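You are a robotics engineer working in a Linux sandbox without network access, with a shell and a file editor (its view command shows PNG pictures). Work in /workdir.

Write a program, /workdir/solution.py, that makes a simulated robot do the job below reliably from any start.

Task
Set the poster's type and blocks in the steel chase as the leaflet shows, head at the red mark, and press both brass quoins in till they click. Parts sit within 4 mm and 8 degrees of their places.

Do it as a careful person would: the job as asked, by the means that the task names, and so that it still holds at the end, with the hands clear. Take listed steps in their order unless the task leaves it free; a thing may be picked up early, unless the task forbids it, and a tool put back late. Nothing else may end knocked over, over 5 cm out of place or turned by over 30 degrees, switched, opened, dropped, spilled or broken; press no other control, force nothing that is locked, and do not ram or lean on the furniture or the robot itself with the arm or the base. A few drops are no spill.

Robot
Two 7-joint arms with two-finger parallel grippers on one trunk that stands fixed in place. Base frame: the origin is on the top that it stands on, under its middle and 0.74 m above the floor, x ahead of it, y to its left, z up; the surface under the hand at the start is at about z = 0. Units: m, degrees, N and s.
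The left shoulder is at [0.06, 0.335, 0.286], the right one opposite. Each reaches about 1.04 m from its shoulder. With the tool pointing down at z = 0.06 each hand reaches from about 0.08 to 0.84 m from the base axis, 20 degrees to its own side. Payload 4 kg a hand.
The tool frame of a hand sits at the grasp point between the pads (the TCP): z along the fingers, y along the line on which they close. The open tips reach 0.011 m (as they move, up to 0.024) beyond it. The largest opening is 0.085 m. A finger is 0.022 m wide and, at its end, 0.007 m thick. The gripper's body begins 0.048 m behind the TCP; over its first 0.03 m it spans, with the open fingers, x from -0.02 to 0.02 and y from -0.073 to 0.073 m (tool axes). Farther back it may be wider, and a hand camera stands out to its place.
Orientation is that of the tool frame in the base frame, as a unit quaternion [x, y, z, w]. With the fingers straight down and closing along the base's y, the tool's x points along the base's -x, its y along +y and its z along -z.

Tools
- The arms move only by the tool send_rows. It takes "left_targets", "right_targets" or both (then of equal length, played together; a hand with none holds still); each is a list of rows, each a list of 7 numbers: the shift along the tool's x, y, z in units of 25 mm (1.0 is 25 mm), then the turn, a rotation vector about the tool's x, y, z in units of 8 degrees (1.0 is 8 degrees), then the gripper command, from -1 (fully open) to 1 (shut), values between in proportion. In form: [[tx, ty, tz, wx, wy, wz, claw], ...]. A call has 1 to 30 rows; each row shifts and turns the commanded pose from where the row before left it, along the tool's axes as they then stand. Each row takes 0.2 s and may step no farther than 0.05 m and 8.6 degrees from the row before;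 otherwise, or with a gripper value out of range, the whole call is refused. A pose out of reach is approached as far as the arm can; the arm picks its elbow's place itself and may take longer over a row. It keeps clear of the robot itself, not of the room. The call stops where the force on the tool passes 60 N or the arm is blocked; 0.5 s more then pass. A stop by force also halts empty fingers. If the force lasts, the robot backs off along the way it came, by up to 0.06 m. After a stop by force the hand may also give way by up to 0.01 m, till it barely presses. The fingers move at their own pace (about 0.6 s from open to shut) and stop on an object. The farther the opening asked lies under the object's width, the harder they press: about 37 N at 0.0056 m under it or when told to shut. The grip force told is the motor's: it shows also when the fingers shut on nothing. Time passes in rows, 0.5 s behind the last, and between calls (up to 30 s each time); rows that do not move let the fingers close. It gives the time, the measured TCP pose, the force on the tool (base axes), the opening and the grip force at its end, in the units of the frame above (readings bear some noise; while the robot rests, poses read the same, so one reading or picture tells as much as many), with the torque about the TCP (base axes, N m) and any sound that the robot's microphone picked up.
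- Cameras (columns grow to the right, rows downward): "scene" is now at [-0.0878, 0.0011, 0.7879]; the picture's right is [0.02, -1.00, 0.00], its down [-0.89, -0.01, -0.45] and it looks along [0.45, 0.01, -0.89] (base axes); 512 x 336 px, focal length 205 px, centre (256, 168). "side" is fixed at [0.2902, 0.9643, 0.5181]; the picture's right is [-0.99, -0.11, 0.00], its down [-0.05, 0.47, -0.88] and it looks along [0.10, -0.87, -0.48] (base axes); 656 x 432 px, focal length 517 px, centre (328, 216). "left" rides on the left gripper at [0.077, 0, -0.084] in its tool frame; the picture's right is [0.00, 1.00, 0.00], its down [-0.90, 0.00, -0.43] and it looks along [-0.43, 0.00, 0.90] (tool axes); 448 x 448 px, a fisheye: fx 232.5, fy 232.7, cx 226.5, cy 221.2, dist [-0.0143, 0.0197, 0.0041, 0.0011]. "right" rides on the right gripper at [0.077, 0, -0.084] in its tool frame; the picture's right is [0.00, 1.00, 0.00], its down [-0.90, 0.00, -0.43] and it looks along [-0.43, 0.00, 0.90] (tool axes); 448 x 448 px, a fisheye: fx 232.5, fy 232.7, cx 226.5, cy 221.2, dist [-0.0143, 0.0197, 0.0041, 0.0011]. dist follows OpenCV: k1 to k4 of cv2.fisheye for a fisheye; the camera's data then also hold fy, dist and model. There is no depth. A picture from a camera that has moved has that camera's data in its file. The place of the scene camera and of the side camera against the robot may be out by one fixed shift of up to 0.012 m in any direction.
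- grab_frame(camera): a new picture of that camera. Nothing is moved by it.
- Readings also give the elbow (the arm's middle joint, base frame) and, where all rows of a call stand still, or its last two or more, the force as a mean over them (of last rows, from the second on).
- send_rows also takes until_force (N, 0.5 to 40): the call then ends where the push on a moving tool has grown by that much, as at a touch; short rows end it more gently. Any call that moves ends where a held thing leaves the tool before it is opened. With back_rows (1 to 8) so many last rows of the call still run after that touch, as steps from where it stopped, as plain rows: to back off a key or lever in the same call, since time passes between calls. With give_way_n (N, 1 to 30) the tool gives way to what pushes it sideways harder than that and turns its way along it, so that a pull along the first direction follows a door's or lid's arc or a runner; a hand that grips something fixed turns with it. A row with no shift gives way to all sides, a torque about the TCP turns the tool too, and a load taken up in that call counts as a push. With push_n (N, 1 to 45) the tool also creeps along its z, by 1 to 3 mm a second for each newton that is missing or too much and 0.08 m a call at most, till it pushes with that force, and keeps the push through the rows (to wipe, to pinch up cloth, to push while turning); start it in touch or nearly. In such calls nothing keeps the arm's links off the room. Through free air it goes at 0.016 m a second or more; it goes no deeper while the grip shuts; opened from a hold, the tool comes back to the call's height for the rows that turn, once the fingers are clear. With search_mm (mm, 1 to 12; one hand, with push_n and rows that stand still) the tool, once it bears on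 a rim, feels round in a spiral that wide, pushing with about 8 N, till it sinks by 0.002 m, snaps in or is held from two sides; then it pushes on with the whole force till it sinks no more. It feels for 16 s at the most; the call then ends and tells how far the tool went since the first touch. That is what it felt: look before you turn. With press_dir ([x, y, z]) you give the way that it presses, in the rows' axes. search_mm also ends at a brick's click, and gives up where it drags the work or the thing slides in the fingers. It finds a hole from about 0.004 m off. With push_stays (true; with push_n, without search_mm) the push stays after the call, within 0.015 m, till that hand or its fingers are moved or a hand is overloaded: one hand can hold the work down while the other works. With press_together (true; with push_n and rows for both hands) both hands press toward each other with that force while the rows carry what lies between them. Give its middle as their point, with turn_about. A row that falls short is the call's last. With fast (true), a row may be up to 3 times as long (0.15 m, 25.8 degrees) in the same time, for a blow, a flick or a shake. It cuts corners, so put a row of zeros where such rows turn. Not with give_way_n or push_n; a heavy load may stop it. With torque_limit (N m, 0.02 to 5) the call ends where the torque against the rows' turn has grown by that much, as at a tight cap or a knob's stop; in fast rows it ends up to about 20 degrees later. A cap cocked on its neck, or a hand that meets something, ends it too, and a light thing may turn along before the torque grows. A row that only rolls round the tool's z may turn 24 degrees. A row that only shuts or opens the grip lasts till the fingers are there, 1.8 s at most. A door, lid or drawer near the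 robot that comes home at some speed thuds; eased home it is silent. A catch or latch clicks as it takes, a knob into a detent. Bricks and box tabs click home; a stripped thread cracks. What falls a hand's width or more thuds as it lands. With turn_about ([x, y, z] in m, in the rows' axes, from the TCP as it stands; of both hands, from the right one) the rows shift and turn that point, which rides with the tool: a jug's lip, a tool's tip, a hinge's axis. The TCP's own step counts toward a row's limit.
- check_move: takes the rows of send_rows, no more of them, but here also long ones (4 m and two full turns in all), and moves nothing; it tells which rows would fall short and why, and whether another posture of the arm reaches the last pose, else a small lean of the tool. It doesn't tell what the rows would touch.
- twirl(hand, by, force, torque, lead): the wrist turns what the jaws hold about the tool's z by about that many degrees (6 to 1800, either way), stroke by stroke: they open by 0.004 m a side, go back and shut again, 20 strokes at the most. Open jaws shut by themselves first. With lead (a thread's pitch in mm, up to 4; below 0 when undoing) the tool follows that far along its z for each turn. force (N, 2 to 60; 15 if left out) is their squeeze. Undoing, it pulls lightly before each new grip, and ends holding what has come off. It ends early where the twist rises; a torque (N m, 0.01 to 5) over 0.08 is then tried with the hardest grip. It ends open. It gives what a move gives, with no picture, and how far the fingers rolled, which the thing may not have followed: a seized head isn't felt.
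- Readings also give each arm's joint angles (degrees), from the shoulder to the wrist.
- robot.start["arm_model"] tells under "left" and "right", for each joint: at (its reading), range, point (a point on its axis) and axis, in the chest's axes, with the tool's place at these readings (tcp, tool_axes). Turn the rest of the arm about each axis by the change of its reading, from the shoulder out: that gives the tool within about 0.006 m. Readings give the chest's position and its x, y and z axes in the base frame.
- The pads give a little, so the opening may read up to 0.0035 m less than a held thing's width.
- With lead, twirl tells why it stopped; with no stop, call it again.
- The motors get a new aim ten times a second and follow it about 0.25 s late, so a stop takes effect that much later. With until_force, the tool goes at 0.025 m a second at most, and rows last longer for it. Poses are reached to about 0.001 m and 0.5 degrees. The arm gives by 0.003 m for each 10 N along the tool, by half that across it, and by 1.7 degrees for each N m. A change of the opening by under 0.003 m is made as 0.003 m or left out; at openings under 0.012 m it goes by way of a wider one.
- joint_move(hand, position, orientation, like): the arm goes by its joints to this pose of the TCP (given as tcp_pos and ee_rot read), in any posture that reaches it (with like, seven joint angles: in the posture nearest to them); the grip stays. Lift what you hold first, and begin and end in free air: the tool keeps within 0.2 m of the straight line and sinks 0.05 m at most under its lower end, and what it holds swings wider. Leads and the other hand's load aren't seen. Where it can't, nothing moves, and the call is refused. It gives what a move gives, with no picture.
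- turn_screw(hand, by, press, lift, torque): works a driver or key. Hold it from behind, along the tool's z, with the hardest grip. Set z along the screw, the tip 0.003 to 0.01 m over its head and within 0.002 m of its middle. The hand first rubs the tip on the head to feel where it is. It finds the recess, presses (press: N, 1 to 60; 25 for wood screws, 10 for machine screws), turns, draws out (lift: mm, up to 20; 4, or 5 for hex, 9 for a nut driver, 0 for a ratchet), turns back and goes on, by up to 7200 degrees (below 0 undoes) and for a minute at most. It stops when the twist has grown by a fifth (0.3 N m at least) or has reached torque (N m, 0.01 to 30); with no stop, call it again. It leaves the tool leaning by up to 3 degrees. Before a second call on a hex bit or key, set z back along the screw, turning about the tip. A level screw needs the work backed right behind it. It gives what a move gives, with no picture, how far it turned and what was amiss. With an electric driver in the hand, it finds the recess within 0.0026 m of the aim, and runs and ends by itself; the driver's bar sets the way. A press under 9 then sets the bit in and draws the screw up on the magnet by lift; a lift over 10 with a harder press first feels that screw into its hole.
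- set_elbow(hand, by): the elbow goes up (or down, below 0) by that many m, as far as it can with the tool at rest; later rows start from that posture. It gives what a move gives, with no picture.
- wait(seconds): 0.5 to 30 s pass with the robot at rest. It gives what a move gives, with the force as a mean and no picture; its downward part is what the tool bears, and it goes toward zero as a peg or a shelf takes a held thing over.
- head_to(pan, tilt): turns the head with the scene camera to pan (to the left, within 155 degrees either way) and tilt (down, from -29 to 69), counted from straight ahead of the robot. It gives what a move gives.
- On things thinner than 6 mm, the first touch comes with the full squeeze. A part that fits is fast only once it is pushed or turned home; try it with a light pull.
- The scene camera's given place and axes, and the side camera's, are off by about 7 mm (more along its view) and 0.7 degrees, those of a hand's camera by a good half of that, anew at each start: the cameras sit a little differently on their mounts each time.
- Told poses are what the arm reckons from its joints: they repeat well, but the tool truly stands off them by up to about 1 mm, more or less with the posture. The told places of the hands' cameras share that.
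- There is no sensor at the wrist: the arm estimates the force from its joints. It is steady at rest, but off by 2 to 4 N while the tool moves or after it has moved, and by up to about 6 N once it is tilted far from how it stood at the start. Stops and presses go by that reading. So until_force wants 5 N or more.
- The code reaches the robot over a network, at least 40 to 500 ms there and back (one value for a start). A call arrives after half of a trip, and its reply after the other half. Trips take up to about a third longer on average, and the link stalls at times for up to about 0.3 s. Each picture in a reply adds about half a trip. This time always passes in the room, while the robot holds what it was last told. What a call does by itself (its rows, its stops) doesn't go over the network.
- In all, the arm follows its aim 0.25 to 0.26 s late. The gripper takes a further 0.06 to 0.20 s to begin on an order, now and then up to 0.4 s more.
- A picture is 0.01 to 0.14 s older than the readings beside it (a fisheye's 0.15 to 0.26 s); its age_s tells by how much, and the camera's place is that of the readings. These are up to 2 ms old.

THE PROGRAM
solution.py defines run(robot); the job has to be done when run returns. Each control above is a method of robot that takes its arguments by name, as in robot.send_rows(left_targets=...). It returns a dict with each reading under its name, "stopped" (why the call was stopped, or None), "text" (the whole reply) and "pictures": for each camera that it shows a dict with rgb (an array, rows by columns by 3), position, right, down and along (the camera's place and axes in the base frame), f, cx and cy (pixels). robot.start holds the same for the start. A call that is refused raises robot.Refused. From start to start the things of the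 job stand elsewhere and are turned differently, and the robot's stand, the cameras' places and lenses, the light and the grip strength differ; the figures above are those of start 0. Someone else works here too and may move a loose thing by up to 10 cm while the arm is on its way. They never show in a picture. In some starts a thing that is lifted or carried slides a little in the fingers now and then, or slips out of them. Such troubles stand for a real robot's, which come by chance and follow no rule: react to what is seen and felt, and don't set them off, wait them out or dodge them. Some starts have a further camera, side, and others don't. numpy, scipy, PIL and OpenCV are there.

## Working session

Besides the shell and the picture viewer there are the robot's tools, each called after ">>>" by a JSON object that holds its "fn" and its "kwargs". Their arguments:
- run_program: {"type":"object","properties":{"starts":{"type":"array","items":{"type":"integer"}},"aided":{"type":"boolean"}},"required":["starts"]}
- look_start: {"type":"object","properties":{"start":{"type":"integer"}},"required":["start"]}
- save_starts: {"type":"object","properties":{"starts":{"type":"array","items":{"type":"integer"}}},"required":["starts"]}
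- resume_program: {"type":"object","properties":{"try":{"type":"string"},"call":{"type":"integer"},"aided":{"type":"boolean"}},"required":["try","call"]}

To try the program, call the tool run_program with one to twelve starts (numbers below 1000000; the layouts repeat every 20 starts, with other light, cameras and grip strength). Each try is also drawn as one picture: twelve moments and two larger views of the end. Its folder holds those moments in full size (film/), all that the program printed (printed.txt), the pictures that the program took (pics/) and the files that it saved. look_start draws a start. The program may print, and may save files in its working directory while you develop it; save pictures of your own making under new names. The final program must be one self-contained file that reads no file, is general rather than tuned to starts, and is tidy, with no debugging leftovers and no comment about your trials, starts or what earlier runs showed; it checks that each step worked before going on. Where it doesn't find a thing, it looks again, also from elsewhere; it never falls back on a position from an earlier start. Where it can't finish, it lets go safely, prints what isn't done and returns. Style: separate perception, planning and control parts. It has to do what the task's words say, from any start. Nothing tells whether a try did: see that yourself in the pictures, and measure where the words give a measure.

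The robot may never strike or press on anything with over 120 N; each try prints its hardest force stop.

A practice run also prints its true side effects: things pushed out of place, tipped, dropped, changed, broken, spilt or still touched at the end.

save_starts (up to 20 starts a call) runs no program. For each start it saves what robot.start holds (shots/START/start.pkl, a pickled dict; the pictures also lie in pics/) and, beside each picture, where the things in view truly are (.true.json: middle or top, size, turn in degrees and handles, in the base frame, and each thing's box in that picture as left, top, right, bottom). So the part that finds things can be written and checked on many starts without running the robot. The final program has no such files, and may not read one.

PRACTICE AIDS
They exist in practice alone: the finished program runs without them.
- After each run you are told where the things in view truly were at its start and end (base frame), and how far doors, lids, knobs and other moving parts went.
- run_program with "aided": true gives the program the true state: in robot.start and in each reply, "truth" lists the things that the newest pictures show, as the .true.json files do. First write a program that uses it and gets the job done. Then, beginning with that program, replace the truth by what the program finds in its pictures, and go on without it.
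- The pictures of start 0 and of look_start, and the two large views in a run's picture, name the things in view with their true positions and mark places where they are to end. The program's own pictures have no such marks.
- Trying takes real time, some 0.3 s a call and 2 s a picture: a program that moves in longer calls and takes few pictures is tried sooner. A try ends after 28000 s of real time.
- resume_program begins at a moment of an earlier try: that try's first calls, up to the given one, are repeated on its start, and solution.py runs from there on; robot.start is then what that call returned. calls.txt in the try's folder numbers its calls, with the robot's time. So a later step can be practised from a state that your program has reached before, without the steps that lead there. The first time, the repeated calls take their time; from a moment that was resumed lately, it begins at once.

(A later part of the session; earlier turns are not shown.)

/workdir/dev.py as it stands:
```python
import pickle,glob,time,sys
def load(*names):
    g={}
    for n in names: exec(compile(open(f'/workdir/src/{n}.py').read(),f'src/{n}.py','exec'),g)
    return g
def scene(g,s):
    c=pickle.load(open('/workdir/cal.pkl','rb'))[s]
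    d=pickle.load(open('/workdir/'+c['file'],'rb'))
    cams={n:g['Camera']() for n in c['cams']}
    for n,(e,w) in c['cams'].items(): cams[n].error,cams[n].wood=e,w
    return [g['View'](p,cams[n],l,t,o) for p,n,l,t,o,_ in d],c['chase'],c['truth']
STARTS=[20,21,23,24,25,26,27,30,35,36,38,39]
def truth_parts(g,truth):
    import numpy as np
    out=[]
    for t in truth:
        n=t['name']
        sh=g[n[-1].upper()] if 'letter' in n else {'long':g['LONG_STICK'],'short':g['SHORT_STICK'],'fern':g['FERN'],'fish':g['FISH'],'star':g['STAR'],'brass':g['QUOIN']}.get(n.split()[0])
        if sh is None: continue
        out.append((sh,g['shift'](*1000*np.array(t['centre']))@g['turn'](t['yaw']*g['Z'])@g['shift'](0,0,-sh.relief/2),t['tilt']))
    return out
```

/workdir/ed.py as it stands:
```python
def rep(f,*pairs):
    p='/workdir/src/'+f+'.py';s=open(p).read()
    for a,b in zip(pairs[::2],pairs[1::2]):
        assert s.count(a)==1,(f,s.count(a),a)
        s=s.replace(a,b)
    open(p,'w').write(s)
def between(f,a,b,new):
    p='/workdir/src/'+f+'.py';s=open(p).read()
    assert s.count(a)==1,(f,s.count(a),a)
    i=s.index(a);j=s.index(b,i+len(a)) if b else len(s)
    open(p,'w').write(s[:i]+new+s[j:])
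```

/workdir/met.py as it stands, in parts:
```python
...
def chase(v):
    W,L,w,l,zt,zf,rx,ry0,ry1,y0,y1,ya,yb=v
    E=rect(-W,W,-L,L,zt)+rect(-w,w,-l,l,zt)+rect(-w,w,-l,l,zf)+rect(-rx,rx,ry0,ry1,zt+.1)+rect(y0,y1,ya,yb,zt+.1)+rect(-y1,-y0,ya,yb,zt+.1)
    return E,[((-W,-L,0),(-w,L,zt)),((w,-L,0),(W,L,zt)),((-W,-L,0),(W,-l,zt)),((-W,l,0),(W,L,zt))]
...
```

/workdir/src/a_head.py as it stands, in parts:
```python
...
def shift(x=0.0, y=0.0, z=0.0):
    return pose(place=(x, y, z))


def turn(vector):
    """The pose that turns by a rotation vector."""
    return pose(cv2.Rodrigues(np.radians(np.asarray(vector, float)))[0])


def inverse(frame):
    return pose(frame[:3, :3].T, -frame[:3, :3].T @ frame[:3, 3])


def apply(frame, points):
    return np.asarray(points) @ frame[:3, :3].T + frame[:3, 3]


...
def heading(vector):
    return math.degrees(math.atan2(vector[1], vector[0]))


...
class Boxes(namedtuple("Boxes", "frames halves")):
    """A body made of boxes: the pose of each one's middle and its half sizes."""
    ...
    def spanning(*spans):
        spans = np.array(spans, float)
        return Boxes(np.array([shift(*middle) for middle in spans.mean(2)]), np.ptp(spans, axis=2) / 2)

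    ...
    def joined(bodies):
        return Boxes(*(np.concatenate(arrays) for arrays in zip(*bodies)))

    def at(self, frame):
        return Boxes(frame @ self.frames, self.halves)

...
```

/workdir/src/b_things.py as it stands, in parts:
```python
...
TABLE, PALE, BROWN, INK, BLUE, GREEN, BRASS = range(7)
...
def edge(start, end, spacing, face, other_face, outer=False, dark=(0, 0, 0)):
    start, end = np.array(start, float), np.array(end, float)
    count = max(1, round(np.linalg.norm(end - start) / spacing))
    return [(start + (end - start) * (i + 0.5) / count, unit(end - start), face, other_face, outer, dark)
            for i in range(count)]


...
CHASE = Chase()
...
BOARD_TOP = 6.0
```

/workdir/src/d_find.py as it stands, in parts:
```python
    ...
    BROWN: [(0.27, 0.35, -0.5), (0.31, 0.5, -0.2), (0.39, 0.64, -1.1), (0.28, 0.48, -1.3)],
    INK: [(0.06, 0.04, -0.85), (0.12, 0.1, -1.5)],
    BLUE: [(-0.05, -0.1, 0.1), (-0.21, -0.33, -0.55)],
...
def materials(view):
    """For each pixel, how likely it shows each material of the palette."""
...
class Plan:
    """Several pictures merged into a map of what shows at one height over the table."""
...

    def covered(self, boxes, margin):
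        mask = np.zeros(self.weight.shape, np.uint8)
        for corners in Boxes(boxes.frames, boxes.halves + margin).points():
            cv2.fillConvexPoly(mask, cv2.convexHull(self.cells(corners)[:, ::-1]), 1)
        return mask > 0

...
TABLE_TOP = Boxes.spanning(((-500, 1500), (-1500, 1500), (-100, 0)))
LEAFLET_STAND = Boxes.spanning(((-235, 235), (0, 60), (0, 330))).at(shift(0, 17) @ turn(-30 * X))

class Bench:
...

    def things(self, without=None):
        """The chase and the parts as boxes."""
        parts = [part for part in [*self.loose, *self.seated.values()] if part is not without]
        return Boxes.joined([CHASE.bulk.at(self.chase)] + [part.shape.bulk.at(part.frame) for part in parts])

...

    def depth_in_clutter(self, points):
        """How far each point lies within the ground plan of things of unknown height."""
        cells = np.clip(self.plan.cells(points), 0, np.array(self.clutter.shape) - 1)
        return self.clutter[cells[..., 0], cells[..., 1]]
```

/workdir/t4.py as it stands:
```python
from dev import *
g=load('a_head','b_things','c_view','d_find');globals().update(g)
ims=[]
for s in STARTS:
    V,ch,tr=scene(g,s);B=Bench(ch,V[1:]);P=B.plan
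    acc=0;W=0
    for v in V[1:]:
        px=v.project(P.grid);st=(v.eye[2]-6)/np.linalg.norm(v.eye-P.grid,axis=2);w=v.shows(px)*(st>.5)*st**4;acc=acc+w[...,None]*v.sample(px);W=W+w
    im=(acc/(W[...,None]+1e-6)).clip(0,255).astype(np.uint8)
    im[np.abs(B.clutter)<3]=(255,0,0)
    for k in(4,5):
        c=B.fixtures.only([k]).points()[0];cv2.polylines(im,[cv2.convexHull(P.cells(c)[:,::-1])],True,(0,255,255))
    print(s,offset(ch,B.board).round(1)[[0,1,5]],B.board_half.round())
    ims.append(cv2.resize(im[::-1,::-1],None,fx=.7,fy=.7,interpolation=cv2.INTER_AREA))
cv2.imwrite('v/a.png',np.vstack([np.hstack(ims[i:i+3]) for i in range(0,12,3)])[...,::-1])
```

View /workdir/v/a.png

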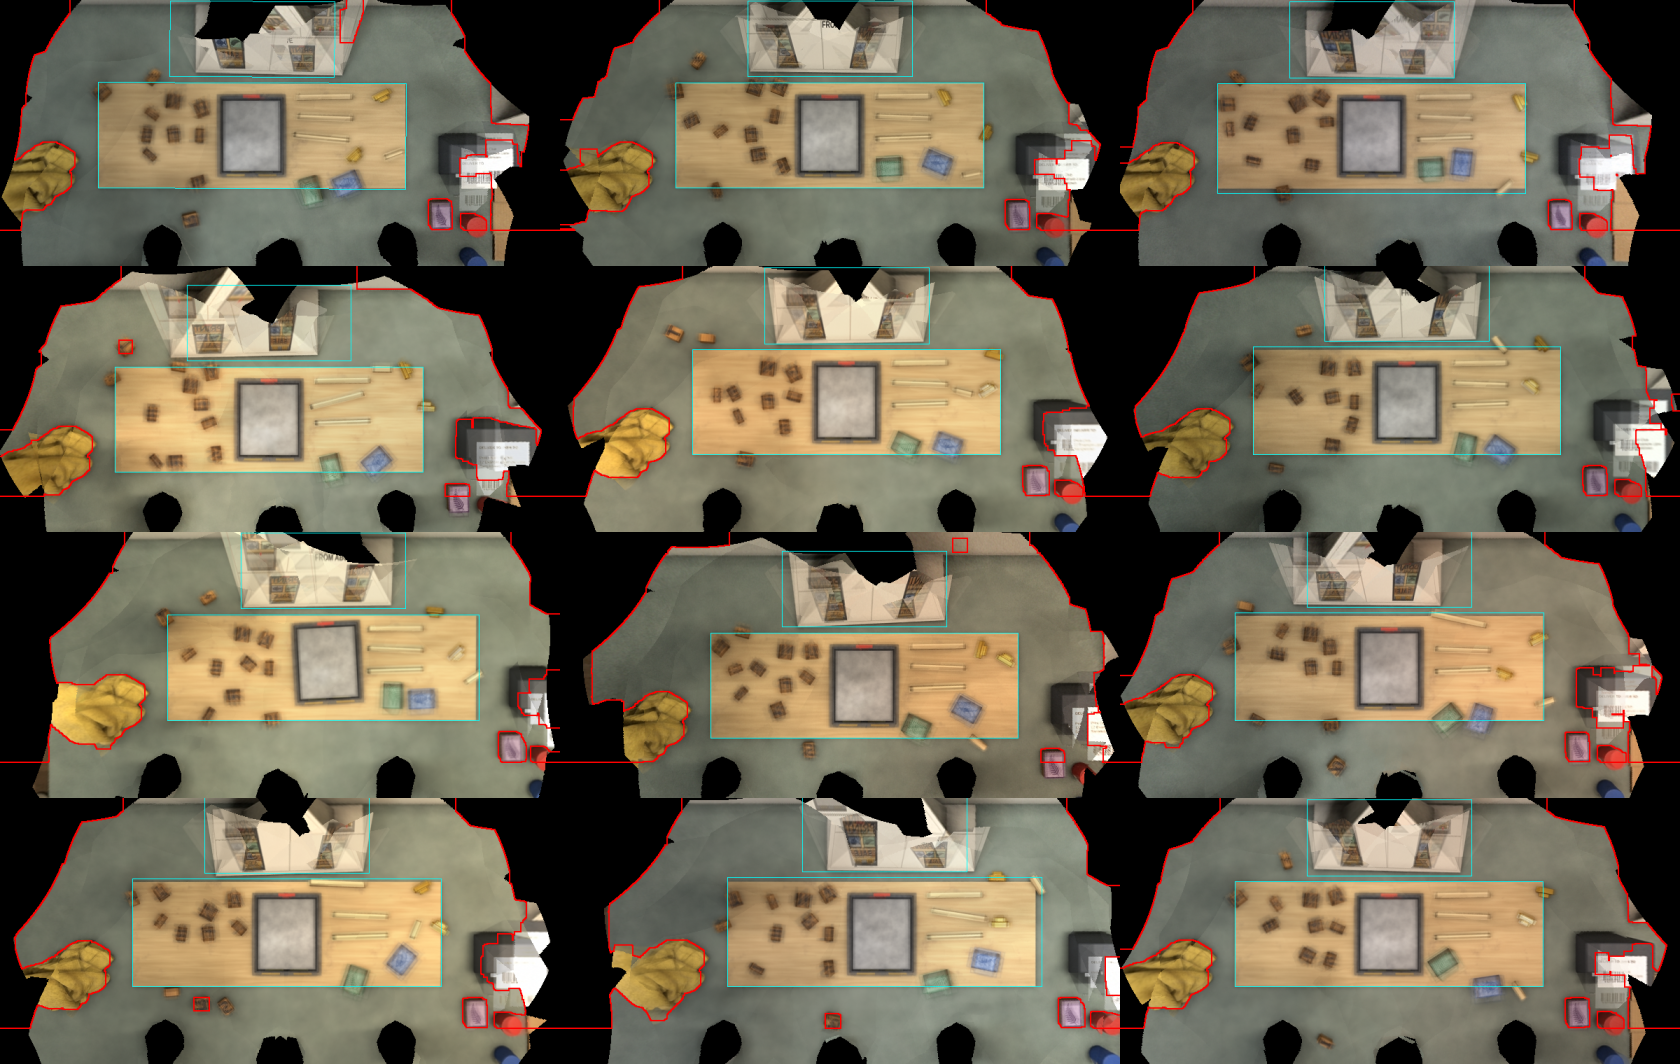

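```bash
cd /workdir && python3 - <<'E'
from ed import *
rep('d_find','INK: [(0.06, 0.04, -0.85), (0.12, 0.1, -1.5)],','INK: [(0.06, 0.04, -0.85), (0.12, 0.1, -1.5), (-0.02, 0.05, -1.3)],')
between('d_find','LEAFLET_STAND =','    def things','''

def find_board(plan, chase):
    """The pose and half size of the board that the chase lies on."""
    pale = (plan.materials[..., PALE] > 0.5) | plan.covered(CHASE.solid.at(chase), 12)
    patches, _ = ndimage.label(ndimage.binary_opening(ndimage.binary_fill_holes(pale), np.ones((27, 27))))
    wood = plan.grid[patches == patches[tuple(plan.cells(chase[:3, 3]))]]
    middle, _, yaw = cv2.minAreaRect(wood[:, :2].astype(np.float32))
    board = shift(*middle) @ turn((yaw + 90 * round((heading(chase[:3, 0]) - yaw) / 90)) * Z)
    return board, np.abs(apply(inverse(board), wood)).max(0)[:2]


def find_leaflet(plan, far_edge):
    """The leaflet as a slab that leans back behind the board's far edge."""
    along = np.arange(-420, 420, 2.0)
    covers_table = plan.at(plan.materials[..., TABLE], apply(far_edge, along[:, None] * X + 45 * Y)) < 0.7
    runs, _ = ndimage.label(ndimage.binary_closing(covers_table, np.ones(9)))
    longest = along[runs == np.argmax(np.bincount(runs, covers_table))]
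    return Boxes.spanning(((longest[0] - 5, longest[-1] + 5), (0, 150), (0, 330))).at(
        far_edge @ shift(0, 12) @ turn(-30 * X))


class Bench:
    """The chase, the parts and whatever else is in the way, as last seen."""

    def __init__(self, chase, views):
        self.chase, self.loose, self.seated = chase, [], {}
        self.plan = Plan(views, BOARD_TOP)
        self.board, self.board_half = find_board(self.plan, chase)
        x, y = self.board_half
        standing = Boxes.joined([ROBOT_POSTS, find_leaflet(self.plan, self.board @ shift(0, y)),
                                 Boxes.spanning(((-x, x), (-y, y), (-50, BOARD_TOP))).at(self.board)])
        self.fixtures = Boxes.joined([TABLE_TOP, standing])
        self.explained = ((self.plan.materials[..., TABLE] > 0.7) | self.plan.covered(standing, 15)
                          | (self.plan.grid[..., 0] < 100))
        self.clutter = None

    def add(self, parts):
        """Takes note of loose parts; what remains unexplained on the table counts as clutter."""
        self.loose += parts
        self.explained |= self.plan.covered(self.things(), 15)
        clutter = ndimage.binary_opening(~self.explained, np.ones((15, 15)))
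        self.clutter = Plan.CELL * (ndimage.distance_transform_edt(clutter) - ndimage.distance_transform_edt(~clutter))

''')
between('d_find','    def depth_in_clutter',None,'''    def depth_in_clutter(self, points):
        """How far each point lies within the ground plan of things of unknown height."""
        return self.plan.at(self.clutter, points)


''')
rep('d_find','''    def covered(self''','''    def at(self, layer, points):
        cells = np.clip(self.cells(points), 0, np.array(layer.shape) - 1)
        return layer[cells[..., 0], cells[..., 1]]

    def covered(self''')
E
sed -i 's/P=B.plan/P=B.plan;B.add([Sighting(1,a,b) for a,b,c in truth_parts(g,tr)])/; s/fx=.7,fy=.7/fx=.55,fy=.55/' t4.py; python3 t4.py | tr '\n' ' '
```

```text
20 [ 1.3  0.5 -0.3] [439. 151.] 21 [0.6 0.4 0.1] [440. 150.] 23 [0.2 0.5 0.2] [440. 150.] 24 [-0.1  1.2  0. ] [440. 151.] 25 [ 0.1 -0.4  0.1] [440. 150.] 26 [ 0.7  0.6 -0. ] [439. 150.] 27 [-16.9 -15.3  -2.5] [441. 150.] 30 [ 0.9 -0.   0.1] [439. 150.] 35 [0.4 1.5 0. ] [439. 151.] 36 [-0.5  0.9  0.3] [440. 151.] 38 [-0.   0.   0.1] [440. 150.] 39 [0.5 0.2 0.1] [440. 150.] 
```

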